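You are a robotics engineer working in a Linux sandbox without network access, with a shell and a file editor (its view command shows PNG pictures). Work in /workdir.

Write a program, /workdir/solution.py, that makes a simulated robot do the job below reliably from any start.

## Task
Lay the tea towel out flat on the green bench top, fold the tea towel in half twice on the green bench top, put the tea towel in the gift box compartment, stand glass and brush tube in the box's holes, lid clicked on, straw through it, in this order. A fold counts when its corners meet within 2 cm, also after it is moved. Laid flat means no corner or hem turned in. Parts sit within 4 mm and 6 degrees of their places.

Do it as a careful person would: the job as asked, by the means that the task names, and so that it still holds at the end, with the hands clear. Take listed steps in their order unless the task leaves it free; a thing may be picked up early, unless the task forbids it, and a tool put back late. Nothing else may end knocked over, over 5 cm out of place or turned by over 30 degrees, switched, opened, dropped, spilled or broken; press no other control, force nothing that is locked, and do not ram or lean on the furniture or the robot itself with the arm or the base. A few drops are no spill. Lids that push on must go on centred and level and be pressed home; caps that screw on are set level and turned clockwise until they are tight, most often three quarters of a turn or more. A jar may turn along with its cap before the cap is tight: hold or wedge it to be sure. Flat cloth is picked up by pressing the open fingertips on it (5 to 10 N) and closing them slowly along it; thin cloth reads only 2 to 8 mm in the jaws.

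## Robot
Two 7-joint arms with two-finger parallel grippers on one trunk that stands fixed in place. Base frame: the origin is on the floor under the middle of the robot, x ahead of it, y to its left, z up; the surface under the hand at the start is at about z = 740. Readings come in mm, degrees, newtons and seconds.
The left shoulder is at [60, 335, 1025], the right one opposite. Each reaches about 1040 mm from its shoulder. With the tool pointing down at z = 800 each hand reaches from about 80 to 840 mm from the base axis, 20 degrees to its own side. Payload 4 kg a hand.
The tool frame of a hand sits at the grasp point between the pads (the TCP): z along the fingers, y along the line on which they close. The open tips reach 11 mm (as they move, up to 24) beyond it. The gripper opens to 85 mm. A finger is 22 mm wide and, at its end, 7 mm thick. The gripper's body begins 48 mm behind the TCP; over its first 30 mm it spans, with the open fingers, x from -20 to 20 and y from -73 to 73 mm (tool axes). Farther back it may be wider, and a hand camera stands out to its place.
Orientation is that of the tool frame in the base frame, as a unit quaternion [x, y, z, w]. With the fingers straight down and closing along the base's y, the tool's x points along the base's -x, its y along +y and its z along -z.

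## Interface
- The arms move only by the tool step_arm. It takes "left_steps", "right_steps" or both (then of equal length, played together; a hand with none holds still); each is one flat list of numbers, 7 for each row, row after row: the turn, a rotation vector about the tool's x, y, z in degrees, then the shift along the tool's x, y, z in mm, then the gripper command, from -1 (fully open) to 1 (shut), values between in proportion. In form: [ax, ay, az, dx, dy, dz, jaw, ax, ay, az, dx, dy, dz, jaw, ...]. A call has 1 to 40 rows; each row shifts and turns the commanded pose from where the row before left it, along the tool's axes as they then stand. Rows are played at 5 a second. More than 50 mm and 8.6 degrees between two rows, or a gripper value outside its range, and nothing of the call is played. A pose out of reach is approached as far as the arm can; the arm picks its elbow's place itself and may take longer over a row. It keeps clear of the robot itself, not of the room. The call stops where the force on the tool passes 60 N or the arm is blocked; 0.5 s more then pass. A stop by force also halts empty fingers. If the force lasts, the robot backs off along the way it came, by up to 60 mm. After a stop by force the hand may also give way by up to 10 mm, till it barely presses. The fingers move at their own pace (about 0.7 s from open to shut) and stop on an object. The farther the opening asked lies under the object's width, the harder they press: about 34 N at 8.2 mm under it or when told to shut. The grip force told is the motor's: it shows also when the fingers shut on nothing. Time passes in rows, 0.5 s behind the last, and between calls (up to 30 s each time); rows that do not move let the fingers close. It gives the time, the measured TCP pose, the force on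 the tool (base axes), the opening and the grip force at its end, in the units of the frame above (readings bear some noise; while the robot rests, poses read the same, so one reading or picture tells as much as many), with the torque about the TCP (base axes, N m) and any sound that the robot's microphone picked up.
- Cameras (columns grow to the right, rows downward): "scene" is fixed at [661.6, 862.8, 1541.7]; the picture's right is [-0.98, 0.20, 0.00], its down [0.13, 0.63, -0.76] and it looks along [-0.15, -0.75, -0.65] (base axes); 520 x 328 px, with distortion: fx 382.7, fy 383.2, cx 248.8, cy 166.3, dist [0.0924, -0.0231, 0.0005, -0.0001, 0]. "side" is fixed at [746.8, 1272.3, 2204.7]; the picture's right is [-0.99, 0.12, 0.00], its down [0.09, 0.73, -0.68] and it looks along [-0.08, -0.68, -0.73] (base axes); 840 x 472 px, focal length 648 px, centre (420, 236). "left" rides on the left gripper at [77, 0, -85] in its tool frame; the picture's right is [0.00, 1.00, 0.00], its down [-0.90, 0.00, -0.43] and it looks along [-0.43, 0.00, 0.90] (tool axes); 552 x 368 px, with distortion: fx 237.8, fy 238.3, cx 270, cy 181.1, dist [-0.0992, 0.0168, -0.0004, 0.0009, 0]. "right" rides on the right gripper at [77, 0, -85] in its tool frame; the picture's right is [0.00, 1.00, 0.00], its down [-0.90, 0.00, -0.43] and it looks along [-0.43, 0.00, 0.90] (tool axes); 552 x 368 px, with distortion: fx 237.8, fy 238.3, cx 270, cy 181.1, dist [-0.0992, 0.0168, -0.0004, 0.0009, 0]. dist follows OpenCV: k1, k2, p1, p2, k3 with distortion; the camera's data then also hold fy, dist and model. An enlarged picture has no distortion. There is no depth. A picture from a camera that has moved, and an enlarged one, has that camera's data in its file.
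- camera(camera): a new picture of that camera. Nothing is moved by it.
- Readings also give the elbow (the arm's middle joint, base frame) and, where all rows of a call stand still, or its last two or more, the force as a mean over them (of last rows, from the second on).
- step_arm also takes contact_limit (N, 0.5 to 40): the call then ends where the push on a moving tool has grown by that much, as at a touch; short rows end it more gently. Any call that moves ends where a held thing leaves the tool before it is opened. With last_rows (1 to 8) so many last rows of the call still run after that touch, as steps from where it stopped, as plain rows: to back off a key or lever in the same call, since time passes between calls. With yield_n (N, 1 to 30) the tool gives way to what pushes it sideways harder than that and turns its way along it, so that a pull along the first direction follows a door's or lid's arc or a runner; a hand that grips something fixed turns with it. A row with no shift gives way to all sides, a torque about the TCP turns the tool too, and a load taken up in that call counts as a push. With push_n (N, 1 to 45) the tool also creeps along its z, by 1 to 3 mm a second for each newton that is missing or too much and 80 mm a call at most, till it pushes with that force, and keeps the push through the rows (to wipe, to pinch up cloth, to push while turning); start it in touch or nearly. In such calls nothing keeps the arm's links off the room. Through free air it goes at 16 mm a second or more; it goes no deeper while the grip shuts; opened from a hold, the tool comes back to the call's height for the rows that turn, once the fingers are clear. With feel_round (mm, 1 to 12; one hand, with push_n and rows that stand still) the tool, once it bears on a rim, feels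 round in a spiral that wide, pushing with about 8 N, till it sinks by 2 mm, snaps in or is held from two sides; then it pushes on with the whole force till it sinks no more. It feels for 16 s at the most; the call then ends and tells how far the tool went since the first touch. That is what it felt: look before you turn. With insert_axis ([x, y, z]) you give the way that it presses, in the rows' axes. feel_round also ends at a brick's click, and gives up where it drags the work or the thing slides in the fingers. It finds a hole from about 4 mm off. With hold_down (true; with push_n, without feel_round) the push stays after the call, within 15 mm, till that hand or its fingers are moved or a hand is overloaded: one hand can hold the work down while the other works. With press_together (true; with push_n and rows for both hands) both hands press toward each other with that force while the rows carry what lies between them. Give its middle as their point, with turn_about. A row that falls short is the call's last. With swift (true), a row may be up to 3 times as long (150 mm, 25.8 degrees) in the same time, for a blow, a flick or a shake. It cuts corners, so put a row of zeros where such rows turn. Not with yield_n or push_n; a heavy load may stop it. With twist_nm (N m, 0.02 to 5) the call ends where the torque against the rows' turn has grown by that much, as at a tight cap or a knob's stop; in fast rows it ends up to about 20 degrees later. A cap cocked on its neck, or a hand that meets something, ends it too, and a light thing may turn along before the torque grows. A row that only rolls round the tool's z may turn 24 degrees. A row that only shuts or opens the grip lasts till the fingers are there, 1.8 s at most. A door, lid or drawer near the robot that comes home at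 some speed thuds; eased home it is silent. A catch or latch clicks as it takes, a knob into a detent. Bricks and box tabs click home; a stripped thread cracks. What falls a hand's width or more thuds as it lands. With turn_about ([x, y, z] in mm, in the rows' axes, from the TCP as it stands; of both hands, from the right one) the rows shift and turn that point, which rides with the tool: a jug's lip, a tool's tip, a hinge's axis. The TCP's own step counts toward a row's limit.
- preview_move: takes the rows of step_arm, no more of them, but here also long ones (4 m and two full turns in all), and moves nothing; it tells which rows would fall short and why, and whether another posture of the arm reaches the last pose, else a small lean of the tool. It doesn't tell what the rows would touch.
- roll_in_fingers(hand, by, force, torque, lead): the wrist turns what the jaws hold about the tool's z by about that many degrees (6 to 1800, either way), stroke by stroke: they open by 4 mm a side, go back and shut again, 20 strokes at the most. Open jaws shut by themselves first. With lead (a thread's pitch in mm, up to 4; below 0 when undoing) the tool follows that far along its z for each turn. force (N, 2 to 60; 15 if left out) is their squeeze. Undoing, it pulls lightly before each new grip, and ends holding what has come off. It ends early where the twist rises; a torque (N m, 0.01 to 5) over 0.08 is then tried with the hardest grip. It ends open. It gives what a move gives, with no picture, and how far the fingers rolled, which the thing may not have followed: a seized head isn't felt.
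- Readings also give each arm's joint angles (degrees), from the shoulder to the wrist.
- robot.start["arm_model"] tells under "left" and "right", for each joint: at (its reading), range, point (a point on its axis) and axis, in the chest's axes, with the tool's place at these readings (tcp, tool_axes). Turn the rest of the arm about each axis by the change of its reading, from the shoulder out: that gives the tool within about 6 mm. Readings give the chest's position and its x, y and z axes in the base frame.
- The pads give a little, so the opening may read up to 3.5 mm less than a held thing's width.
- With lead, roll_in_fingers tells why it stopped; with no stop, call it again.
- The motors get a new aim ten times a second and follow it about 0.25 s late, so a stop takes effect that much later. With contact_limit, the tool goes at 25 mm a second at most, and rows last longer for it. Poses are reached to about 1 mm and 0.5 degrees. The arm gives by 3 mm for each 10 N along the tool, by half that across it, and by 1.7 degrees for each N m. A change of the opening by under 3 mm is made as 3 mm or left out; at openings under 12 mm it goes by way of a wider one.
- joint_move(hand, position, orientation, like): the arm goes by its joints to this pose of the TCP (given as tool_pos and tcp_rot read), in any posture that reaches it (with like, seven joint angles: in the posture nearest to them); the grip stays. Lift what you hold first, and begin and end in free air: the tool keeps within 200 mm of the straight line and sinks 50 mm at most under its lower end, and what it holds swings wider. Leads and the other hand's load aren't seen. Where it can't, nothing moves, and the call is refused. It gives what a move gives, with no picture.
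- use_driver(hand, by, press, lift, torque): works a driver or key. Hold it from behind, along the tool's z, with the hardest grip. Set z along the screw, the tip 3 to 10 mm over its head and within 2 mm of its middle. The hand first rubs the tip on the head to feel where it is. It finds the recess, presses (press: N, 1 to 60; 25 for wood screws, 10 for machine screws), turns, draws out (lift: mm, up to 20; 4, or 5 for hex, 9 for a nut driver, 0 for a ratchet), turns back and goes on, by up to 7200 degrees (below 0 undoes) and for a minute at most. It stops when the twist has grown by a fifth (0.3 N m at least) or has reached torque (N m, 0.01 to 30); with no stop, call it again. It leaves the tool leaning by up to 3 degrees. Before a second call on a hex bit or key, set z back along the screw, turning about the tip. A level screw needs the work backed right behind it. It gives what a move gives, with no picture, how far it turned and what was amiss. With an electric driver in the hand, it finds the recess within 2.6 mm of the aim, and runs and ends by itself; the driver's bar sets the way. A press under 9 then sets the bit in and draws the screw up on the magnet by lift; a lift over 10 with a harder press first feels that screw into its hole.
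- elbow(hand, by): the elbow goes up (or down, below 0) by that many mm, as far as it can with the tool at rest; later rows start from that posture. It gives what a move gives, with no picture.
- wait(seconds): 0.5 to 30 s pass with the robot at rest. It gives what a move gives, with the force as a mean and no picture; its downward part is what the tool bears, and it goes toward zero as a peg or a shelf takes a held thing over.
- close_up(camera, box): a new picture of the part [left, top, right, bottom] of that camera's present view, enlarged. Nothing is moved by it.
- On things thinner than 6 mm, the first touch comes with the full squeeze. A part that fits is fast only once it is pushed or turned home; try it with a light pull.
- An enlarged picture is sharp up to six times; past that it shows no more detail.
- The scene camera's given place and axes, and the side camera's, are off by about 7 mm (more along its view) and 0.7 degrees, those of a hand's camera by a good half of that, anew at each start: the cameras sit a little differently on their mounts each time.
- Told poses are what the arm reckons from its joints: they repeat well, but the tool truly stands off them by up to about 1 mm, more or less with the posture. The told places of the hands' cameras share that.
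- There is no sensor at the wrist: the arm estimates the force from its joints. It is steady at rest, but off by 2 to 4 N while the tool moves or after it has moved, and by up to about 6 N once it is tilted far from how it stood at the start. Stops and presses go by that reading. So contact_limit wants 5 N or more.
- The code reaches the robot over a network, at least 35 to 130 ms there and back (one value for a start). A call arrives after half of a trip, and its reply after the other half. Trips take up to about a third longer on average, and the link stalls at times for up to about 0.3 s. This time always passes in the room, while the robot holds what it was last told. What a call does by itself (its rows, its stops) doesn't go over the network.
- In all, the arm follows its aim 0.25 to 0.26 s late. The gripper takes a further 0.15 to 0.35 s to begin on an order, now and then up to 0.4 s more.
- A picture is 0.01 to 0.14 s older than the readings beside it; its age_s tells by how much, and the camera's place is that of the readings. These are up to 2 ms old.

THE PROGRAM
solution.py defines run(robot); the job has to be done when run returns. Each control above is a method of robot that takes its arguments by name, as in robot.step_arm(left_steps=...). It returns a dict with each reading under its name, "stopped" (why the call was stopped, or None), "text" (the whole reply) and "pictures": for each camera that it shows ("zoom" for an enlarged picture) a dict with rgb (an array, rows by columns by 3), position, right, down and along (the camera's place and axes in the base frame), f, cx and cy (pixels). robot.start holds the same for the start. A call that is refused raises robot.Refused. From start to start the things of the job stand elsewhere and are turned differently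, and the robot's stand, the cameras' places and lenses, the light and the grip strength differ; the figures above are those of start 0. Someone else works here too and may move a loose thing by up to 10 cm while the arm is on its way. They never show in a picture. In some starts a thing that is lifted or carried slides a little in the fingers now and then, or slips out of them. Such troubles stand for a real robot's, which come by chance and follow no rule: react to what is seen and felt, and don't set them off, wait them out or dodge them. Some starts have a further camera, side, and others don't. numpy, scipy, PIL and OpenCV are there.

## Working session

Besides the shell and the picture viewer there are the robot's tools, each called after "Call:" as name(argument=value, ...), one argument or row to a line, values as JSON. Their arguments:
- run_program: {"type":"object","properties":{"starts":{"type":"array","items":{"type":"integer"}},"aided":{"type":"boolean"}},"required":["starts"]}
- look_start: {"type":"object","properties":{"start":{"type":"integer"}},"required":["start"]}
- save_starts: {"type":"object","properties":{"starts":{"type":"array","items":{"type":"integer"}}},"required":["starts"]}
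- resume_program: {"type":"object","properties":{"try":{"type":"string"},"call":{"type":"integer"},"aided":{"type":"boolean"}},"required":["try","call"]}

Start 0 reads:
time_s: 0.0
left_tool_pos: [509.9, 189.5, 1049.9]
left_tcp_rot: [0.0, 1.0, 0.0, 0.001]
left_wrist_force: [0.0, 0.0, 0.0]
left_moment: [0.0, 0.0, 0.0]
left_gripper_width: 85.2
left_grasp_force: 0.1
left_joint angles: [-5.2, 26.8, -36.7, 76.4, 15.8, 81.8, 149.3]
left_elbow: [244.8, 353.9, 1402.0]
right_tool_pos: [492.7, -230.1, 1007.3]
right_tcp_rot: [0.0, 1.0, 0.0, 0.001]
right_wrist_force: [0.0, 0.0, 0.0]
right_moment: [0.0, 0.0, 0.0]
right_gripper_width: 85.2
right_grasp_force: 0.0
right_joint angles: [-24.7, 32.9, -61.9, 87.2, 29.4, 77.6, 140.2]
right_elbow: [260.0, -431.0, 1381.2]
chest position: [-0.0, -0.1, 1024.8]
chest axes: [[1.0, 0.0004, 0.0], [-0.0004, 1.0, 0.0], [0.0, 0.0, 1.0]]
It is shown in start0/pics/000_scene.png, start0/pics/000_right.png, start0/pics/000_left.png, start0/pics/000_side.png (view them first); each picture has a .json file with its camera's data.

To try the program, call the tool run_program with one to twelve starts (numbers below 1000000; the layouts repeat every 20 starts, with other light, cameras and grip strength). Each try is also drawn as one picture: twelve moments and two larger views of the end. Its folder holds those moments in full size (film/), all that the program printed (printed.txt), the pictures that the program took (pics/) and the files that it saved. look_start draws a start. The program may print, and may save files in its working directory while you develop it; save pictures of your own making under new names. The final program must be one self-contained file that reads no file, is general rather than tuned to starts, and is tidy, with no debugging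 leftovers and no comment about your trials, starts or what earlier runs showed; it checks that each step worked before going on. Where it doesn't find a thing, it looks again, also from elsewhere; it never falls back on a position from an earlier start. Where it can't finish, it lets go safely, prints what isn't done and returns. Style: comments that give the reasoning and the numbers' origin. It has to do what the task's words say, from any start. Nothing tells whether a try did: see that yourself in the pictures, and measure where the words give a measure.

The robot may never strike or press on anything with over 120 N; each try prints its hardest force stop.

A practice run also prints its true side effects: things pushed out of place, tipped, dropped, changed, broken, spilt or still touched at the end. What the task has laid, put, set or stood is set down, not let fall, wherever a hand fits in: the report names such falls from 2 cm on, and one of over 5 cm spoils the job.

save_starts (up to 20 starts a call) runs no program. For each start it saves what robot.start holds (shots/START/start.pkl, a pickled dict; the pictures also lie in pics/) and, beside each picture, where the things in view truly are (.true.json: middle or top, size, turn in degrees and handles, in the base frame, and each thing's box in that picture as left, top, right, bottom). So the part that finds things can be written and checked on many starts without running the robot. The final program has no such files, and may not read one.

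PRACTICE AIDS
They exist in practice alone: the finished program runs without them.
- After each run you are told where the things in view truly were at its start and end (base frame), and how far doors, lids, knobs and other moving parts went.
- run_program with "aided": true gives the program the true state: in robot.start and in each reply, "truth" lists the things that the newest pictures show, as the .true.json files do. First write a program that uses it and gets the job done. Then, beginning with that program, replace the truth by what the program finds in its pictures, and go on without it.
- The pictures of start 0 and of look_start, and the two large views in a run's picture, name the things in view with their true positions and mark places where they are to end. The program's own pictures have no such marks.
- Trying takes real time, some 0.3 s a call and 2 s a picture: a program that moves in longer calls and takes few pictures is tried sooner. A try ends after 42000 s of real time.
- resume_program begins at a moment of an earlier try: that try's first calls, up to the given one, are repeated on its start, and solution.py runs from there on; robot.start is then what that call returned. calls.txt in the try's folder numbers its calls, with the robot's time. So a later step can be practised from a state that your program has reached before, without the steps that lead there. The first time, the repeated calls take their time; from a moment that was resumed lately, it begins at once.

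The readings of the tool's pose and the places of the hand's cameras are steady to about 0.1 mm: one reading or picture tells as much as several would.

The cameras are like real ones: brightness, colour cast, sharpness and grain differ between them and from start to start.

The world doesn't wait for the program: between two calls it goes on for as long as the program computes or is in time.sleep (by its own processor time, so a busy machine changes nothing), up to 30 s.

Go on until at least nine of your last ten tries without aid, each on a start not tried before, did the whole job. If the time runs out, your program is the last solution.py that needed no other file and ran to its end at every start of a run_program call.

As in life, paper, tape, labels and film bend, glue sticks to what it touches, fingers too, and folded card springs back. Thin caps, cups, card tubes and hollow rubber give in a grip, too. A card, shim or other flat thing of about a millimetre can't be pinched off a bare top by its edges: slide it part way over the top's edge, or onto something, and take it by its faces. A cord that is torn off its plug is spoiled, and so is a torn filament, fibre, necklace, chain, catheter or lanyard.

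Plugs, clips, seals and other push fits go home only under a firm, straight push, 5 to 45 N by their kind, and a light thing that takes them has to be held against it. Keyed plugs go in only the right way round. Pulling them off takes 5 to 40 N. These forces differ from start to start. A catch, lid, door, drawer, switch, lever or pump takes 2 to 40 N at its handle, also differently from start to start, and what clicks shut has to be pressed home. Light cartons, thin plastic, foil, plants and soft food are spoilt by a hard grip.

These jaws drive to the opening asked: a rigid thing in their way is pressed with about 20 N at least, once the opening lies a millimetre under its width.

```bash
cd /workdir; ls -laR . | head -50; cat start0/pics/*.json; nproc; free -g; python3 -c "import cv2, scipy, numpy; print(cv2.__version__, scipy.__version__, numpy.__version__)"; python3 --version
```

```text
.:
total 16
drwxr-xr-x  4 agent agent 4096 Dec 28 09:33 .
drwxr-xr-x 22 root  root  4096 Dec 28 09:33 ..
drwxr-xr-x  2 agent agent 4096 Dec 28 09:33 pics
drwxr-xr-x  3 agent agent 4096 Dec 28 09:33 start0

./pics:
total 8
drwxr-xr-x 2 agent agent 4096 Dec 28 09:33 .
drwxr-xr-x 4 agent agent 4096 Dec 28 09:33 ..

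./start0:
total 12
drwxr-xr-x 3 agent agent 4096 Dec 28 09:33 .
drwxr-xr-x 4 agent agent 4096 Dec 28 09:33 ..
drwxr-xr-x 2 agent agent 4096 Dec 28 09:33 pics

./start0/pics:
total 1172
drwxr-xr-x 2 agent agent   4096 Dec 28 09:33 .
drwxr-xr-x 3 agent agent   4096 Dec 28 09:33 ..
-rw-r--r-- 1 agent agent    269 Jan  1  1970 000_left.json
-rw-r--r-- 1 agent agent 291726 Jan  1  1970 000_left.png
-rw-r--r-- 1 agent agent    274 Jan  1  1970 000_right.json
-rw-r--r-- 1 agent agent 273030 Jan  1  1970 000_right.png
-rw-r--r-- 1 agent agent    274 Jan  1  1970 000_scene.json
-rw-r--r-- 1 agent agent 195723 Jan  1  1970 000_scene.png
-rw-r--r-- 1 agent agent    196 Jan  1  1970 000_side.json
-rw-r--r-- 1 agent agent 407358 Jan  1  1970 000_side.png
{"position": [433.1, 188.6, 1134.8], "right": [-0.0016, 1.0, -0.0], "down": [0.9023, 0.0014, 0.4312], "along": [0.4312, 0.0007, -0.9023], "f": 237.8, "cx": 270.0, "cy": 181.1, "fy": 238.3, "dist": [-0.0992, 0.0168, -0.0004, 0.0009, 0], "model": "radial", "age_s": 0.04}{"position": [415.6, -229.8, 1092.4], "right": [0.0001, 1.0, -0.0004], "down": [0.9022, 0.0001, 0.4312], "along": [0.4312, -0.0004, -0.9022], "f": 237.8, "cx": 270.0, "cy": 181.1, "fy": 238.3, "dist": [-0.0992, 0.0168, -0.0004, 0.0009, 0], "model": "radial", "age_s": 0.046}{"position": [661.6, 862.8, 1541.7], "right": [-0.9797, 0.2005, 0.0], "down": [0.1294, 0.6324, -0.7637], "along": [-0.1531, -0.7482, -0.6455], "f": 382.7, "cx": 248.8, "cy": 166.3, "fy": 383.2, "dist": [0.0924, -0.0231, 0.0005, -0.0001, 0], "model": "radial", "age_s": 0.05}{"position": [746.8, 1272.3, 2204.7], "right": [-0.9926, 0.121, 0.0], "down": [0.0887, 0.7273, -0.6805], "along": [-0.0824, -0.6755, -0.7327], "f": 648.4, "cx": 420.0, "cy": 236.0, "age_s": 0.055}2
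               total        used        free      shared  buff/cache   available
Mem:               3           0           3           0           0           3
Swap:              0           0           0
4.12.0 1.16.1 2.3.5
Python 3.13.15
```

View /workdir/start0/pics/000_scene.png

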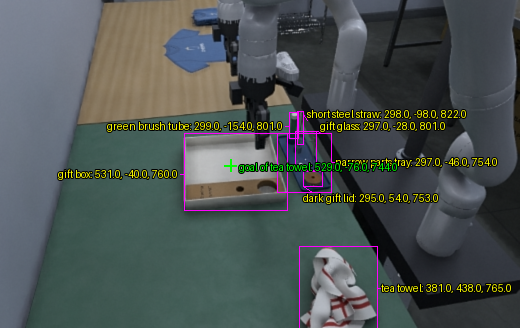

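View /workdir/start0/pics/000_side.png

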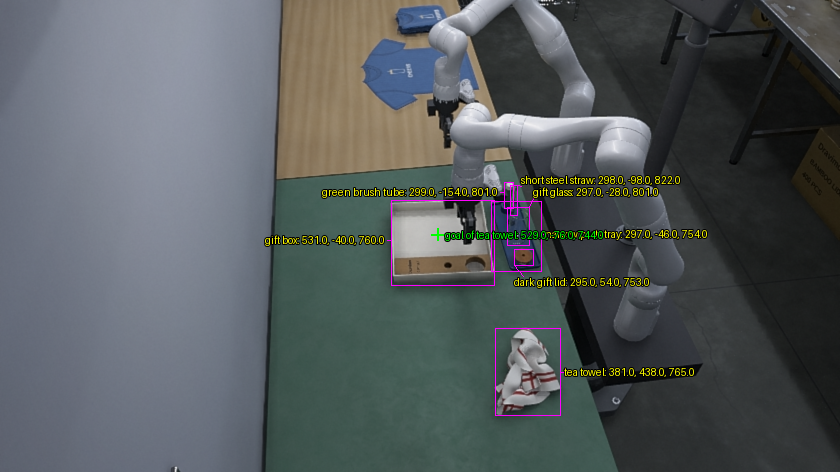

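View /workdir/start0/pics/000_left.png

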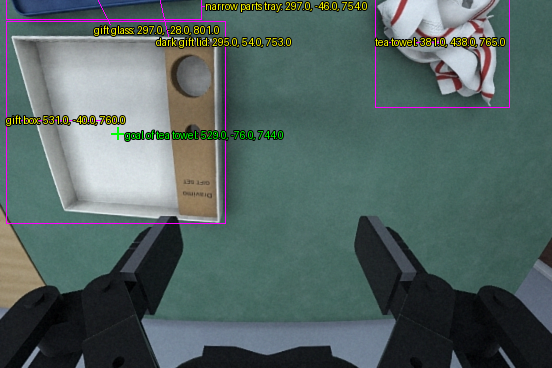

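View /workdir/start0/pics/000_right.png

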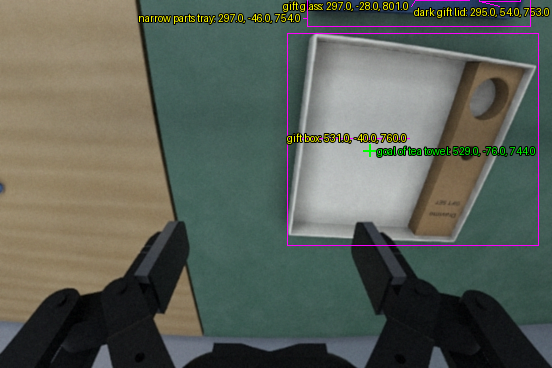

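Call:
save_starts(
  starts=[0,1,2,3,4,5,6,7,8,9,10,11,12,13,14,15,16,17,18,19],
)

```text
shots/0: start.pkl, pics/000_scene.true.json, pics/000_right.true.json, pics/000_left.true.json, pics/000_side.true.json
shots/1: start.pkl, pics/000_scene.true.json, pics/000_right.true.json, pics/000_left.true.json, pics/000_side.true.json
shots/2: start.pkl, pics/000_scene.true.json, pics/000_right.true.json, pics/000_left.true.json, pics/000_side.true.json
shots/3: start.pkl, pics/000_scene.true.json, pics/000_right.true.json, pics/000_left.true.json, pics/000_side.true.json
shots/4: start.pkl, pics/000_scene.true.json, pics/000_right.true.json, pics/000_left.true.json, pics/000_side.true.json
shots/5: start.pkl, pics/000_scene.true.json, pics/000_right.true.json, pics/000_left.true.json, pics/000_side.true.json
shots/6: start.pkl, pics/000_scene.true.json, pics/000_right.true.json, pics/000_left.true.json, pics/000_side.true.json
shots/7: start.pkl, pics/000_scene.true.json, pics/000_right.true.json, pics/000_left.true.json, pics/000_side.true.json
shots/8: start.pkl, pics/000_scene.true.json, pics/000_right.true.json, pics/000_left.true.json, pics/000_side.true.json
shots/9: start.pkl, pics/000_scene.true.json, pics/000_right.true.json, pics/000_left.true.json, pics/000_side.true.json
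shots/10: start.pkl, pics/000_scene.true.json, pics/000_right.true.json, pics/000_left.true.json, pics/000_side.true.json
shots/11: start.pkl, pics/000_scene.true.json, pics/000_right.true.json, pics/000_left.true.json, pics/000_side.true.json
shots/12: start.pkl, pics/000_scene.true.json, pics/000_right.true.json, pics/000_left.true.json, pics/000_side.true.json
shots/13: start.pkl, pics/000_scene.true.json, pics/000_right.true.json, pics/000_left.true.json, pics/000_side.true.json
shots/14: start.pkl, pics/000_scene.true.json, pics/000_right.true.json, pics/000_left.true.json, pics/000_side.true.json
shots/15: start.pkl, pics/000_scene.true.json, pics/000_right.true.json, pics/000_left.true.json, pics/000_side.true.json
shots/16: start.pkl, pics/000_scene.true.json, pics/000_right.true.json, pics/000_left.true.json, pics/000_side.true.json
shots/17: start.pkl, pics/000_scene.true.json, pics/000_right.true.json, pics/000_left.true.json, pics/000_side.true.json
shots/18: start.pkl, pics/000_scene.true.json, pics/000_right.true.json, pics/000_left.true.json, pics/000_side.true.json
shots/19: start.pkl, pics/000_scene.true.json, pics/000_right.true.json, pics/000_left.true.json, pics/000_side.true.json
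```

```bash
cd /workdir; ls shots/0 shots/0/pics; cat shots/0/pics/000_scene.true.json; echo; cat shots/0/pics/000_side.true.json; echo; python3 -c "
import pickle
s=pickle.load(open('shots/0/start.pkl','rb'))
for k,v in s.items():
    if k=='pictures':
        for c,p in v.items(): print(c,{a:(b.shape if hasattr(b,'shape') else b) for a,b in p.items()})
    else: print(k,':',v)
"
```

```text
shots/0:
pics
start.pkl

shots/0/pics:
000_left.json
000_left.png
000_left.true.json
000_right.json
000_right.png
000_right.true.json
000_scene.json
000_scene.png
000_scene.true.json
000_side.json
000_side.png
000_side.true.json
{"time_s": 0.0, "things": [{"name": "tea towel", "centre": [381.0, 438.0, 765.0], "corners": [[302.0, 489.0, 741.0], [358.0, 333.0, 789.0], [402.0, 356.0, 784.0], [478.0, 547.0, 762.0]], "top_z": 810.0, "own_corners": [[478.0, 547.0, 762.0], [465.0, 467.0, 747.0], [316.0, 411.0, 777.0], [357.0, 493.0, 779.0]], "lies_open": 0.17, "box": [299, 246, 377, 336]}, {"name": "green bench top", "top": [630.0, 230.0, 740.0], "size": [1250.0, 800.0], "yaw": 90.0}, {"name": "gift box compartment", "top": [529.0, -76.0, 744.0], "size": [218.0, 280.0], "yaw": -94.0}, {"name": "gift box", "centre": [531.0, -40.0, 760.0], "size": [300.0, 290.0, 40.0], "yaw": -94.0, "tilt": 0, "foot_top_z": [740.0, 780.0], "box": [184, 133, 287, 210]}, {"name": "gift glass", "centre": [297.0, -28.0, 801.0], "size": [56.0, 56.0, 112.0], "yaw": 91.0, "tilt": 0, "foot_top_z": [745.0, 857.0], "box": [295, 131, 316, 170]}, {"name": "short steel straw", "centre": [298.0, -98.0, 822.0], "size": [8.0, 8.0, 155.0], "yaw": 91.0, "tilt": 0, "foot_top_z": [745.0, 900.0], "box": [297, 111, 303, 144]}, {"name": "green brush tube", "centre": [299.0, -154.0, 801.0], "size": [21.0, 21.0, 112.0], "yaw": 91.0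, "tilt": 0, "foot_top_z": [745.0, 857.0], "box": [289, 112, 298, 138]}, {"name": "dark gift lid", "centre": [295.0, 54.0, 753.0], "size": [55.0, 55.0, 17.0], "yaw": 91.0, "tilt": 0, "foot_top_z": [745.0, 762.0], "box": [303, 171, 322, 186]}, {"name": "narrow parts tray", "centre": [297.0, -46.0, 754.0], "size": [280.0, 95.0, 29.0], "yaw": -89.0, "tilt": 0, "foot_top_z": [740.0, 769.0], "box": [277, 133, 331, 192]}]}
{"time_s": 0.0, "things": [{"name": "tea towel", "centre": [381.0, 438.0, 765.0], "corners": [[302.0, 489.0, 741.0], [358.0, 333.0, 789.0], [402.0, 356.0, 784.0], [478.0, 547.0, 762.0]], "top_z": 810.0, "own_corners": [[478.0, 547.0, 762.0], [465.0, 467.0, 747.0], [316.0, 411.0, 777.0], [357.0, 493.0, 779.0]], "lies_open": 0.17, "box": [495, 328, 560, 415]}, {"name": "green bench top", "top": [630.0, 230.0, 740.0], "size": [1250.0, 800.0], "yaw": 90.0}, {"name": "gift box compartment", "top": [529.0, -76.0, 744.0], "size": [218.0, 280.0], "yaw": -94.0}, {"name": "gift box", "centre": [531.0, -40.0, 760.0], "size": [300.0, 290.0, 40.0], "yaw": -94.0, "tilt": 0, "foot_top_z": [740.0, 780.0], "box": [391, 200, 494, 285]}, {"name": "gift glass", "centre": [297.0, -28.0, 801.0], "size": [56.0, 56.0, 112.0], "yaw": 91.0, "tilt": 0, "foot_top_z": [745.0, 857.0], "box": [507, 207, 529, 245]}, {"name": "short steel straw", "centre": [298.0, -98.0, 822.0], "size": [8.0, 8.0, 155.0], "yaw": 91.0, "tilt": 0, "foot_top_z": [745.0, 900.0], "box": [510, 185, 517, 215]}, {"name": "green brush tube", "centre": [299.0, -154.0, 801.0], "size": [21.0, 21.0, 112.0], "yaw": 91.0, "tilt": 0, "foot_top_z": [745.0, 857.0], "box": [504, 182, 513, 208]}, {"name": "dark gift lid", "centre": [295.0, 54.0, 753.0], "size": [55.0, 55.0, 17.0], "yaw": 91.0, "tilt": 0, "foot_top_z": [745.0,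 762.0], "box": [514, 249, 533, 265]}, {"name": "narrow parts tray", "centre": [297.0, -46.0, 754.0], "size": [280.0, 95.0, 29.0], "yaw": -89.0, "tilt": 0, "foot_top_z": [740.0, 769.0], "box": [491, 201, 541, 271]}]}
stopped : None
text : time_s: 0.0
left_tool_pos: [509.9, 189.5, 1049.9]
left_tcp_rot: [0.0, 1.0, 0.0, 0.001]
left_wrist_force: [0.0, 0.0, 0.0]
left_moment: [0.0, 0.0, 0.0]
left_gripper_width: 85.2
left_grasp_force: 0.1
left_joint angles: [-5.2, 26.8, -36.7, 76.4, 15.8, 81.8, 149.3]
left_elbow: [244.8, 353.9, 1402.0]
right_tool_pos: [492.7, -230.1, 1007.3]
right_tcp_rot: [0.0, 1.0, 0.0, 0.001]
right_wrist_force: [0.0, 0.0, 0.0]
right_moment: [0.0, 0.0, 0.0]
right_gripper_width: 85.2
right_grasp_force: 0.0
right_joint angles: [-24.7, 32.9, -61.9, 87.2, 29.4, 77.6, 140.2]
right_elbow: [260.0, -431.0, 1381.2]
chest position: [-0.0, -0.1, 1024.8]
chest axes: [[1.0, 0.0004, 0.0], [-0.0004, 1.0, 0.0], [0.0, 0.0, 1.0]]
time_s : 0.0
left_tool_pos : [509.9, 189.5, 1049.9]
left_tcp_rot : [0.0, 1.0, 0.0, 0.001]
left_wrist_force : [0.0, 0.0, 0.0]
left_moment : [0.0, 0.0, 0.0]
left_gripper_width : 85.2
left_grasp_force : 0.1
left_joint angles : [-5.2, 26.8, -36.7, 76.4, 15.8, 81.8, 149.3]
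left_elbow : [244.8, 353.9, 1402.0]
right_tool_pos : [492.7, -230.1, 1007.3]
right_tcp_rot : [0.0, 1.0, 0.0, 0.001]
right_wrist_force : [0.0, 0.0, 0.0]
right_moment : [0.0, 0.0, 0.0]
right_gripper_width : 85.2
right_grasp_force : 0.0
right_joint angles : [-24.7, 32.9, -61.9, 87.2, 29.4, 77.6, 140.2]
right_elbow : [260.0, -431.0, 1381.2]
chest position : [-0.0, -0.1, 1024.8]
chest axes : [[1.0, 0.0004, 0.0], [-0.0004, 1.0, 0.0], [0.0, 0.0, 1.0]]
scene {'position': (3,), 'right': (3,), 'down': (3,), 'along': (3,), 'f': 382.7, 'cx': 248.8, 'cy': 166.3, 'fy': 383.2, 'dist': (5,), 'model': 'radial', 'age_s': 0.05, 'rgb': (328, 520, 3)}
right {'position': (3,), 'right': (3,), 'down': (3,), 'along': (3,), 'f': 237.8, 'cx': 270.0, 'cy': 181.1, 'fy': 238.3, 'dist': (5,), 'model': 'radial', 'age_s': 0.046, 'rgb': (368, 552, 3)}
left {'position': (3,), 'right': (3,), 'down': (3,), 'along': (3,), 'f': 237.8, 'cx': 270.0, 'cy': 181.1, 'fy': 238.3, 'dist': (5,), 'model': 'radial', 'age_s': 0.04, 'rgb': (368, 552, 3)}
side {'position': (3,), 'right': (3,), 'down': (3,), 'along': (3,), 'f': 648.4, 'cx': 420.0, 'cy': 236.0, 'age_s': 0.055, 'rgb': (472, 840, 3)}
arm_model : {'left': {'at': [-5.21, 26.8, -36.67, 76.37, 15.84, 81.84, 149.29], 'range': [[-175.0, 175.0], [-126.0, 126.0], [-175.0, 175.0], [2.0, 145.0], [-175.0, 175.0], [-117.0, 117.0], [-175.0, 175.0]], 'point': [[60.0, 330.0, -128.4], [59.5, 335.4, 0.0], [153.4, 350.3, 187.8], [245.0, 353.5, 377.3], [419.5, 242.9, 349.6], [509.6, 189.2, 334.6], [509.7, 189.1, 167.1]], 'axis': [[0.0, 0.0, -1.0], [-0.0908, 0.9959, 0.0], [0.4491, 0.041, 0.8926], [0.458, 0.8472, -0.2693], [0.8514, -0.5051, -0.1412], [0.5103, 0.86, 0.001], [0.0012, 0.0005, -1.0]], 'slides': [False, False, False, False, False, False, False], 'tcp': [509.9, 189.2, 25.1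], 'tool_axes': [[-1.0, -0.0005, -0.0012], [-0.0005, 1.0, 0.0004], [0.0012, 0.0005, -1.0]]}, 'right': {'at': [-24.7, 32.88, -61.94, 87.25, 29.42, 77.56, 140.17], 'range': [[-175.0, 175.0], [-126.0, 126.0], [-175.0, 175.0], [2.0, 145.0], [-175.0, 175.0], [-117.0, 117.0], [-175.0, 175.0]], 'point': [[60.0, -330.0, -128.4], [57.8, -334.9, 0.0], [158.9, -388.4, 176.7], [259.6, -431.4, 356.4], [413.0, -296.5, 314.7], [492.4, -230.1, 292.0], [492.4, -230.0, 124.5]], 'axis': [[0.0, 0.0, 1.0], [0.4179, 0.9085, 0.0], [-0.4932, 0.2269, -0.8398], [-0.4767, 0.7371, 0.4791], [-0.7506, -0.625, 0.2147], [-0.64, 0.7684, -0.0008], [-0.0011, 0.0001, 1.0]], 'slides': [False, False, False, False, False, False, False], 'tcp': [492.6, -230.1, -17.5], 'tool_axes': [[-1.0, 0.0007, -0.0011], [0.0007, 1.0, -0.0001], [0.0011, -0.0001, -1.0]]}}
```

```bash
cd /workdir; cat > /tmp/a.py <<'E'
import pickle, json, os, numpy as np, cv2
for i in range(20):
    s=pickle.load(open(f'shots/{i}/start.pkl','rb'))
    T={}
    for c in s['pictures']:
        for t in json.load(open(f'shots/{i}/pics/000_{c}.true.json'))['things']: T[t['name']]=t
    print('---',i,list(s['pictures']), s['left_tool_pos'], s['right_tool_pos'], s['chest position'], s['chest axes'][0], 'scene',s['pictures']['scene']['position'])
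    for n,t in T.items():
        print('   ',n,{k:v for k,v in t.items() if k not in('name','box','tilt','corners')})
E
python3 /tmp/a.py | head -70
```

```text
--- 0 ['scene', 'right', 'left', 'side'] [509.9, 189.5, 1049.9] [492.7, -230.1, 1007.3] [-0.0, -0.1, 1024.8] [1.0, 0.0004, 0.0] scene [ 661.6  862.8 1541.7]
    tea towel {'centre': [381.0, 438.0, 765.0], 'top_z': 810.0, 'own_corners': [[478.0, 547.0, 762.0], [465.0, 467.0, 747.0], [316.0, 411.0, 777.0], [357.0, 493.0, 779.0]], 'lies_open': 0.17}
    green bench top {'top': [630.0, 230.0, 740.0], 'size': [1250.0, 800.0], 'yaw': 90.0}
    gift box compartment {'top': [529.0, -76.0, 744.0], 'size': [218.0, 280.0], 'yaw': -94.0}
    gift box {'centre': [531.0, -40.0, 760.0], 'size': [300.0, 290.0, 40.0], 'yaw': -94.0, 'foot_top_z': [740.0, 780.0]}
    gift glass {'centre': [297.0, -28.0, 801.0], 'size': [56.0, 56.0, 112.0], 'yaw': 91.0, 'foot_top_z': [745.0, 857.0]}
    short steel straw {'centre': [298.0, -98.0, 822.0], 'size': [8.0, 8.0, 155.0], 'yaw': 91.0, 'foot_top_z': [745.0, 900.0]}
    green brush tube {'centre': [299.0, -154.0, 801.0], 'size': [21.0, 21.0, 112.0], 'yaw': 91.0, 'foot_top_z': [745.0, 857.0]}
    dark gift lid {'centre': [295.0, 54.0, 753.0], 'size': [55.0, 55.0, 17.0], 'yaw': 91.0, 'foot_top_z': [745.0, 762.0]}
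    narrow parts tray {'centre': [297.0, -46.0, 754.0], 'size': [280.0, 95.0, 29.0], 'yaw': -89.0, 'foot_top_z': [740.0, 769.0]}
--- 1 ['scene', 'right', 'left', 'side'] [442.7, 123.8, 1045.3] [447.5, -309.1, 1083.9] [-0.1, -0.2, 1024.8] [1.0, 0.0004, 0.0] scene [ 889.3 -562.  1717.2]
    tea towel {'centre': [424.0, 399.0, 760.0], 'top_z': 795.0, 'own_corners': [[540.0, 507.0, 751.0], [529.0, 403.0, 754.0], [305.0, 335.0, 741.0], [460.0, 445.0, 791.0]], 'lies_open': 0.23}
    green bench top {'top': [630.0, 230.0, 740.0], 'size': [1250.0, 800.0], 'yaw': 90.0}
    gift box compartment {'top': [624.0, -17.0, 744.0], 'size': [218.0, 280.0], 'yaw': 0.0}
    gift box {'centre': [588.0, -17.0, 760.0], 'size': [300.0, 290.0, 40.0], 'yaw': 0.0, 'foot_top_z': [740.0, 780.0]}
    gift glass {'centre': [314.0, -31.0, 801.0], 'size': [56.0, 56.0, 112.0], 'yaw': 89.0, 'foot_top_z': [745.0, 857.0]}
    short steel straw {'centre': [313.0, -101.0, 822.0], 'size': [8.0, 8.0, 155.0], 'yaw': 89.0, 'foot_top_z': [745.0, 900.0]}
    green brush tube {'centre': [312.0, -157.0, 801.0], 'size': [21.0, 21.0, 112.0], 'yaw': 89.0, 'foot_top_z': [745.0, 857.0]}
    dark gift lid {'centre': [314.0, 51.0, 753.0], 'size': [55.0, 55.0, 17.0], 'yaw': 89.0, 'foot_top_z': [745.0, 762.0]}
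    narrow parts tray {'centre': [313.0, -49.0, 754.0], 'size': [280.0, 95.0, 29.0], 'yaw': -91.0, 'foot_top_z': [740.0, 769.0]}
--- 2 ['scene', 'right', 'left', 'side'] [508.1, 193.4, 1035.5] [501.7, -209.9, 993.1] [0.2, -0.1, 1024.9] [1.0, 0.0004, 0.0] scene [ 438.8  678.  1752.7]
    tea towel {'centre': [440.0, 440.0, 765.0], 'top_z': 810.0, 'own_corners': [[537.0, 543.0, 748.0], [520.0, 448.0, 742.0], [348.0, 357.0, 741.0], [416.0, 488.0, 788.0]], 'lies_open': 0.19}
    green bench top {'top': [630.0, 280.0, 740.0], 'size': [1250.0, 800.0], 'yaw': 90.0}
    gift box compartment {'top': [649.0, 102.0, 744.0], 'size': [218.0, 280.0], 'yaw': 43.0}
    gift box {'centre': [623.0, 77.0, 760.0], 'size': [300.0, 290.0, 40.0], 'yaw': 43.0, 'foot_top_z': [740.0, 780.0]}
    gift glass {'centre': [305.0, 35.0, 801.0], 'size': [56.0, 56.0, 112.0], 'yaw': 87.0, 'foot_top_z': [745.0, 857.0]}
    short steel straw {'centre': [301.0, -35.0, 822.0], 'size': [8.0, 8.0, 155.0], 'yaw': 87.0, 'foot_top_z': [745.0, 900.0]}
    green brush tube {'centre': [299.0, -91.0, 801.0], 'size': [21.0, 21.0, 112.0], 'yaw': 87.0, 'foot_top_z': [745.0, 857.0]}
    dark gift lid {'centre': [309.0, 117.0, 753.0], 'size': [55.0, 55.0, 17.0], 'yaw': 87.0, 'foot_top_z': [745.0, 762.0]}
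    narrow parts tray {'centre': [304.0, 17.0, 754.0], 'size': [280.0, 95.0, 29.0], 'yaw': -93.0, 'foot_top_z': [740.0, 769.0]}
--- 3 ['scene', 'right', 'left', 'side'] [505.3, 199.4, 1022.1] [501.3, -209.4, 1005.6] [-0.1, 0.1, 1024.6] [1.0, 0.0004, 0.0] scene [ 610.1  792.6 1614.1]
    tea towel {'centre': [375.0, 412.0, 762.0], 'top_z': 802.0, 'own_corners': [[497.0, 489.0, 753.0], [481.0, 415.0, 741.0], [270.0, 330.0, 741.0], [430.0, 448.0, 788.0]], 'lies_open': 0.24}
    green bench top {'top': [630.0, 230.0, 740.0], 'size': [1250.0, 800.0], 'yaw': 90.0}
    gift box compartment {'top': [601.0, 103.0, 744.0], 'size': [218.0, 280.0], 'yaw': 103.0}
    gift box {'centre': [609.0, 68.0, 760.0], 'size': [300.0, 290.0, 40.0], 'yaw': 103.0, 'foot_top_z': [740.0, 780.0]}
    gift glass {'centre': [291.0, -44.0, 801.0], 'size': [56.0, 56.0, 112.0], 'yaw': 90.0, 'foot_top_z': [745.0, 857.0]}
    short steel straw {'centre': [291.0, -114.0, 822.0], 'size': [8.0, 8.0, 155.0], 'yaw': 90.0, 'foot_top_z': [745.0, 900.0]}
    green brush tube {'centre': [291.0, -170.0, 801.0], 'size': [21.0, 21.0, 112.0], 'yaw': 90.0, 'foot_top_z': [745.0, 857.0]}
    dark gift lid {'centre': [291.0, 38.0, 753.0], 'size': [55.0, 55.0, 17.0], 'yaw': 90.0, 'foot_top_z': [745.0, 762.0]}
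    narrow parts tray {'centre': [291.0, -62.0, 754.0], 'size': [280.0, 95.0, 29.0], 'yaw': -90.0, 'foot_top_z': [740.0, 769.0]}
--- 4 ['scene', 'right', 'left', 'side'] [438.6, 138.0, 1047.7] [540.9, -317.4, 987.9] [0.0, -0.2, 1024.8] [1.0, 0.0004, 0.0] scene [ 923.6  597.3 1750.6]
    tea towel {'centre': [502.0, 482.0, 760.0], 'top_z': 801.0, 'own_corners': [[609.0, 583.0, 765.0], [577.0, 494.0, 743.0], [408.0, 396.0, 741.0], [581.0, 525.0, 775.0]], 'lies_open': 0.22}
    green bench top {'top': [680.0, 280.0, 740.0], 'size': [1250.0, 800.0], 'yaw': 90.0}
    gift box compartment {'top': [653.0, -5.0, 744.0], 'size': [218.0, 280.0], 'yaw': -71.0}
    gift box {'centre': [641.0, 29.0, 760.0], 'size': [300.0, 290.0, 40.0], 'yaw': -71.0, 'foot_top_z': [740.0, 780.0]}
    gift glass {'centre': [366.0, -46.0, 801.0], 'size': [56.0, 56.0, 112.0], 'yaw': 89.0, 'foot_top_z': [745.0, 857.0]}
    short steel straw {'centre': [365.0, -117.0, 822.0], 'size': [8.0, 8.0, 155.0], 'yaw': 89.0, 'foot_top_z': [745.0, 900.0]}
    green brush tube {'centre': [364.0, -172.0, 801.0], 'size': [21.0, 21.0, 112.0], 'yaw': 89.0, 'foot_top_z': [745.0, 857.0]}
    dark gift lid {'centre': [368.0, 35.0, 753.0], 'size': [55.0, 55.0, 17.0], 'yaw': 89.0, 'foot_top_z': [745.0, 762.0]}
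    narrow parts tray {'centre': [366.0, -64.0, 754.0], 'size': [280.0, 95.0, 29.0], 'yaw': -91.0, 'foot_top_z': [740.0, 769.0]}
--- 5 ['scene', 'right', 'left', 'side'] [431.6, 159.3, 1094.4] [477.6, -260.3, 1076.5] [-0.0, 0.0, 1024.7] [1.0, 0.0004, 0.0] scene [ 823.1  594.1 1780.4]
    tea towel {'centre': [401.0, 485.0, 760.0], 'top_z': 800.0, 'own_corners': [[481.0, 603.0, 755.0], [504.0, 536.0, 747.0], [357.0, 334.0, 741.0], [393.0, 563.0, 741.0]], 'lies_open': 0.23}
    green bench top {'top': [630.0, 280.0, 740.0], 'size': [1250.0, 800.0], 'yaw': 90.0}
    gift box compartment {'top': [575.0, -30.0, 744.0], 'size': [218.0, 280.0], 'yaw': -92.0}
    gift box {'centre': [576.0, 6.0, 760.0], 'size': [300.0, 290.0, 40.0], 'yaw': -92.0, 'foot_top_z': [740.0, 780.0]}
    gift glass {'centre': [306.0, -34.0, 801.0], 'size': [56.0, 56.0, 112.0], 'yaw': 86.0, 'foot_top_z': [745.0, 857.0]}
    short steel straw {'centre': [301.0, -104.0, 822.0], 'size': [8.0, 8.0, 155.0], 'yaw': 86.0, 'foot_top_z': [745.0, 900.0]}
    green brush tube {'centre': [297.0, -160.0, 801.0], 'size': [21.0, 21.0, 112.0], 'yaw': 86.0, 'foot_top_z': [745.0, 857.0]}
    dark gift lid {'centre': [312.0, 47.0, 753.0], 'size': [55.0, 55.0, 17.0], 'yaw': 86.0, 'foot_top_z': [745.0, 762.0]}
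    narrow parts tray {'centre': [305.0, -52.0, 754.0], 'size': [280.0, 95.0, 29.0], 'yaw': -94.0, 'foot_top_z': [740.0, 769.0]}
--- 6 ['scene', 'right', 'left', 'side'] [443.1, 122.7, 1063.3] [506.8, -196.4, 1045.2] [0.1, -0.2, 1024.9] [1.0, 0.0004, 0.0] scene [ 538.8 -862.7 1448.1]
    tea towel {'centre': [412.0, 457.0, 762.0], 'top_z': 799.0, 'own_corners': [[502.0, 554.0, 743.0], [498.0, 468.0, 741.0], [312.0, 367.0, 741.0], [459.0, 485.0, 771.0]], 'lies_open': 0.22}
    green bench top {'top': [630.0, 280.0, 740.0], 'size': [1250.0, 800.0], 'yaw': 90.0}
    gift box compartment {'top': [581.0, 8.0, 744.0], 'size': [218.0, 280.0], 'yaw': -64.0}
    gift box {'centre': [565.0, 40.0, 760.0], 'size': [300.0, 290.0, 40.0], 'yaw': -64.0, 'foot_top_z': [740.0, 780.0]}
    gift glass {'centre': [302.0, -25.0, 801.0], 'size': [56.0, 56.0, 112.0], 'yaw': 91.0, 'foot_top_z': [745.0, 857.0]}
    short steel straw {'centre': [303.0, -95.0, 822.0], 'size': [8.0, 8.0, 155.0], 'yaw': 91.0, 'foot_top_z': [745.0, 900.0]}
    green brush tube {'centre': [303.0, -151.0, 801.0], 'size': [21.0, 21.0, 112.0], 'yaw': 91.0, 'foot_top_z': [745.0, 857.0]}
    dark gift lid {'centre': [301.0, 57.0, 753.0], 'size': [55.0, 55.0, 17.0], 'yaw': 91.0, 'foot_top_z': [745.0, 762.0]}
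    narrow parts tray {'centre': [302.0, -43.0, 754.0], 'size': [280.0, 95.0, 29.0], 'yaw': -89.0, 'foot_top_z': [740.0, 769.0]}Traceback (most recent call last):
  File "/tmp/a.py", line 9, in <module>
    print('   ',n,{k:v for k,v in t.items() if k not in('name','box','tilt','corners')})
    ~~~~~^^^^^^^^^^^^^^^^^^^^^^^^^^^^^^^^^^^^^^^^^^^^^^^^^^^^^^^^^^^^^^^^^^^^^^^^^^^^^^^
BrokenPipeError: [Errno 32] Broken pipe
```

```bash
cd /workdir; mkdir -p v; cat > /tmp/b.py <<'E'
import pickle, json, os, numpy as np, cv2
ims=[]
for i in range(20):
    s=pickle.load(open(f'shots/{i}/start.pkl','rb'))
    im=s['pictures']['scene']['rgb'][:,:,::-1].copy()
    im=cv2.resize(im,(520,328))
    cv2.putText(im,str(i),(5,25),0,0.8,(0,255,255),2)
    ims.append(im)
for k in range(2):
    rows=[np.hstack(ims[k*12+r*3:k*12+r*3+3]+[np.zeros_like(ims[0])]*(3-len(ims[k*12+r*3:k*12+r*3+3]))) for r in range(4) if ims[k*12+r*3:k*12+r*3+3]]
    cv2.imwrite(f'v/scenes{k}.png',np.vstack(rows))
E
python3 /tmp/b.py
```

```text
(no output)
```

```bash
cd /workdir; cat > /tmp/a.py <<'E'
import pickle, json, os, numpy as np, cv2
for i in range(20):
    s=pickle.load(open(f'shots/{i}/start.pkl','rb'))
    T={}
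    for c in s['pictures']:
        for t in json.load(open(f'shots/{i}/pics/000_{c}.true.json'))['things']: T[t['name']]=t
    g=lambda n,k:[int(x) for x in T[n][k][:2]] if n in T else None
    print(i,len(s['pictures']),'bench',g('green bench top','top'),T['green bench top']['top'][2],'towel',g('tea towel','centre'),'box',g('gift box','centre'),T['gift box']['yaw'],T['gift box']['size'],'tray',g('narrow parts tray','centre'),T['narrow parts tray']['yaw'],'glass',g('gift glass','centre'),T['gift glass']['size'],'lid',g('dark gift lid','centre'),len(T), s['pictures']['scene']['rgb'].shape[:2], s['pictures']['left']['rgb'].shape[:2],s['pictures']['left']['f'])
E
python3 /tmp/a.py
```

```text
0 4 bench [630, 230] 740.0 towel [381, 438] box [531, -40] -94.0 [300.0, 290.0, 40.0] tray [297, -46] -89.0 glass [297, -28] [56.0, 56.0, 112.0] lid [295, 54] 9 (328, 520) (368, 552) 237.8
1 4 bench [630, 230] 740.0 towel [424, 399] box [588, -17] 0.0 [300.0, 290.0, 40.0] tray [313, -49] -91.0 glass [314, -31] [56.0, 56.0, 112.0] lid [314, 51] 9 (328, 520) (368, 552) 237.8
2 4 bench [630, 280] 740.0 towel [440, 440] box [623, 77] 43.0 [300.0, 290.0, 40.0] tray [304, 17] -93.0 glass [305, 35] [56.0, 56.0, 112.0] lid [309, 117] 9 (328, 520) (368, 552) 237.8
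3 4 bench [630, 230] 740.0 towel [375, 412] box [609, 68] 103.0 [300.0, 290.0, 40.0] tray [291, -62] -90.0 glass [291, -44] [56.0, 56.0, 112.0] lid [291, 38] 9 (328, 520) (368, 552) 237.8
4 4 bench [680, 280] 740.0 towel [502, 482] box [641, 29] -71.0 [300.0, 290.0, 40.0] tray [366, -64] -91.0 glass [366, -46] [56.0, 56.0, 112.0] lid [368, 35] 9 (328, 520) (368, 552) 237.8
5 4 bench [630, 280] 740.0 towel [401, 485] box [576, 6] -92.0 [300.0, 290.0, 40.0] tray [305, -52] -94.0 glass [306, -34] [56.0, 56.0, 112.0] lid [312, 47] 9 (328, 520) (368, 552) 237.8
6 4 bench [630, 280] 740.0 towel [412, 457] box [565, 40] -64.0 [300.0, 290.0, 40.0] tray [302, -43] -89.0 glass [302, -25] [56.0, 56.0, 112.0] lid [301, 57] 9 (328, 520) (368, 552) 237.8
7 4 bench [630, 230] 740.0 towel [439, 398] box [582, -35] -82.0 [300.0, 290.0, 40.0] tray [300, -52] -91.0 glass [300, -34] [56.0, 56.0, 112.0] lid [302, 48] 9 (328, 520) (368, 552) 237.8
8 4 bench [630, 230] 740.0 towel [455, 444] box [674, 14] 11.0 [300.0, 290.0, 40.0] tray [317, -77] -89.0 glass [317, -59] [56.0, 56.0, 112.0] lid [315, 23] 9 (328, 520) (368, 552) 237.8
9 4 bench [630, 230] 740.0 towel [489, 417] box [549, 41] 93.0 [300.0, 290.0, 40.0] tray [324, -114] -90.0 glass [324, -96] [56.0, 56.0, 112.0] lid [324, -14] 9 (328, 520) (368, 552) 237.8
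10 4 bench [630, 230] 740.0 towel [373, 376] box [539, -145] -94.0 [300.0, 290.0, 40.0] tray [303, -51] -88.0 glass [303, -33] [56.0, 56.0, 112.0] lid [300, 49] 9 (328, 520) (368, 552) 237.8
11 4 bench [630, 230] 740.0 towel [402, 439] box [609, 45] 114.0 [300.0, 290.0, 40.0] tray [300, -96] -88.0 glass [300, -78] [56.0, 56.0, 112.0] lid [297, 4] 9 (328, 520) (368, 552) 237.8
12 4 bench [630, 230] 740.0 towel [459, 380] box [557, -10] -72.0 [300.0, 290.0, 40.0] tray [297, -91] -88.0 glass [297, -73] [56.0, 56.0, 112.0] lid [293, 9] 9 (328, 520) (368, 552) 237.8
13 4 bench [630, 280] 740.0 towel [399, 420] box [575, 54] -104.0 [300.0, 290.0, 40.0] tray [314, 7] -88.0 glass [313, 25] [56.0, 56.0, 112.0] lid [311, 107] 9 (328, 520) (368, 552) 237.8
14 4 bench [630, 230] 740.0 towel [418, 414] box [580, 7] 114.0 [300.0, 290.0, 40.0] tray [308, -62] -84.0 glass [306, -44] [56.0, 56.0, 112.0] lid [297, 37] 9 (328, 520) (368, 552) 237.8
15 4 bench [630, 230] 740.0 towel [411, 395] box [588, 94] 92.0 [300.0, 290.0, 40.0] tray [339, -82] -90.0 glass [339, -64] [56.0, 56.0, 112.0] lid [339, 18] 9 (328, 520) (368, 552) 237.8
16 4 bench [630, 230] 740.0 towel [469, 420] box [549, 87] 86.0 [300.0, 290.0, 40.0] tray [298, -84] -93.0 glass [299, -66] [56.0, 56.0, 112.0] lid [304, 16] 9 (328, 520) (368, 552) 237.8
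17 4 bench [630, 230] 740.0 towel [469, 459] box [567, -2] -80.0 [300.0, 290.0, 40.0] tray [305, -79] -86.0 glass [304, -61] [56.0, 56.0, 112.0] lid [298, 21] 9 (328, 520) (368, 552) 237.8
18 4 bench [630, 230] 740.0 towel [416, 418] box [568, -12] -68.0 [300.0, 290.0, 40.0] tray [301, -44] -87.0 glass [300, -26] [56.0, 56.0, 112.0] lid [295, 56] 9 (328, 520) (368, 552) 237.8
19 4 bench [630, 330] 740.0 towel [481, 544] box [576, 83] -87.0 [300.0, 290.0, 40.0] tray [304, 26] -93.0 glass [304, 44] [56.0, 56.0, 112.0] lid [309, 126] 9 (328, 520) (368, 552) 237.8
```

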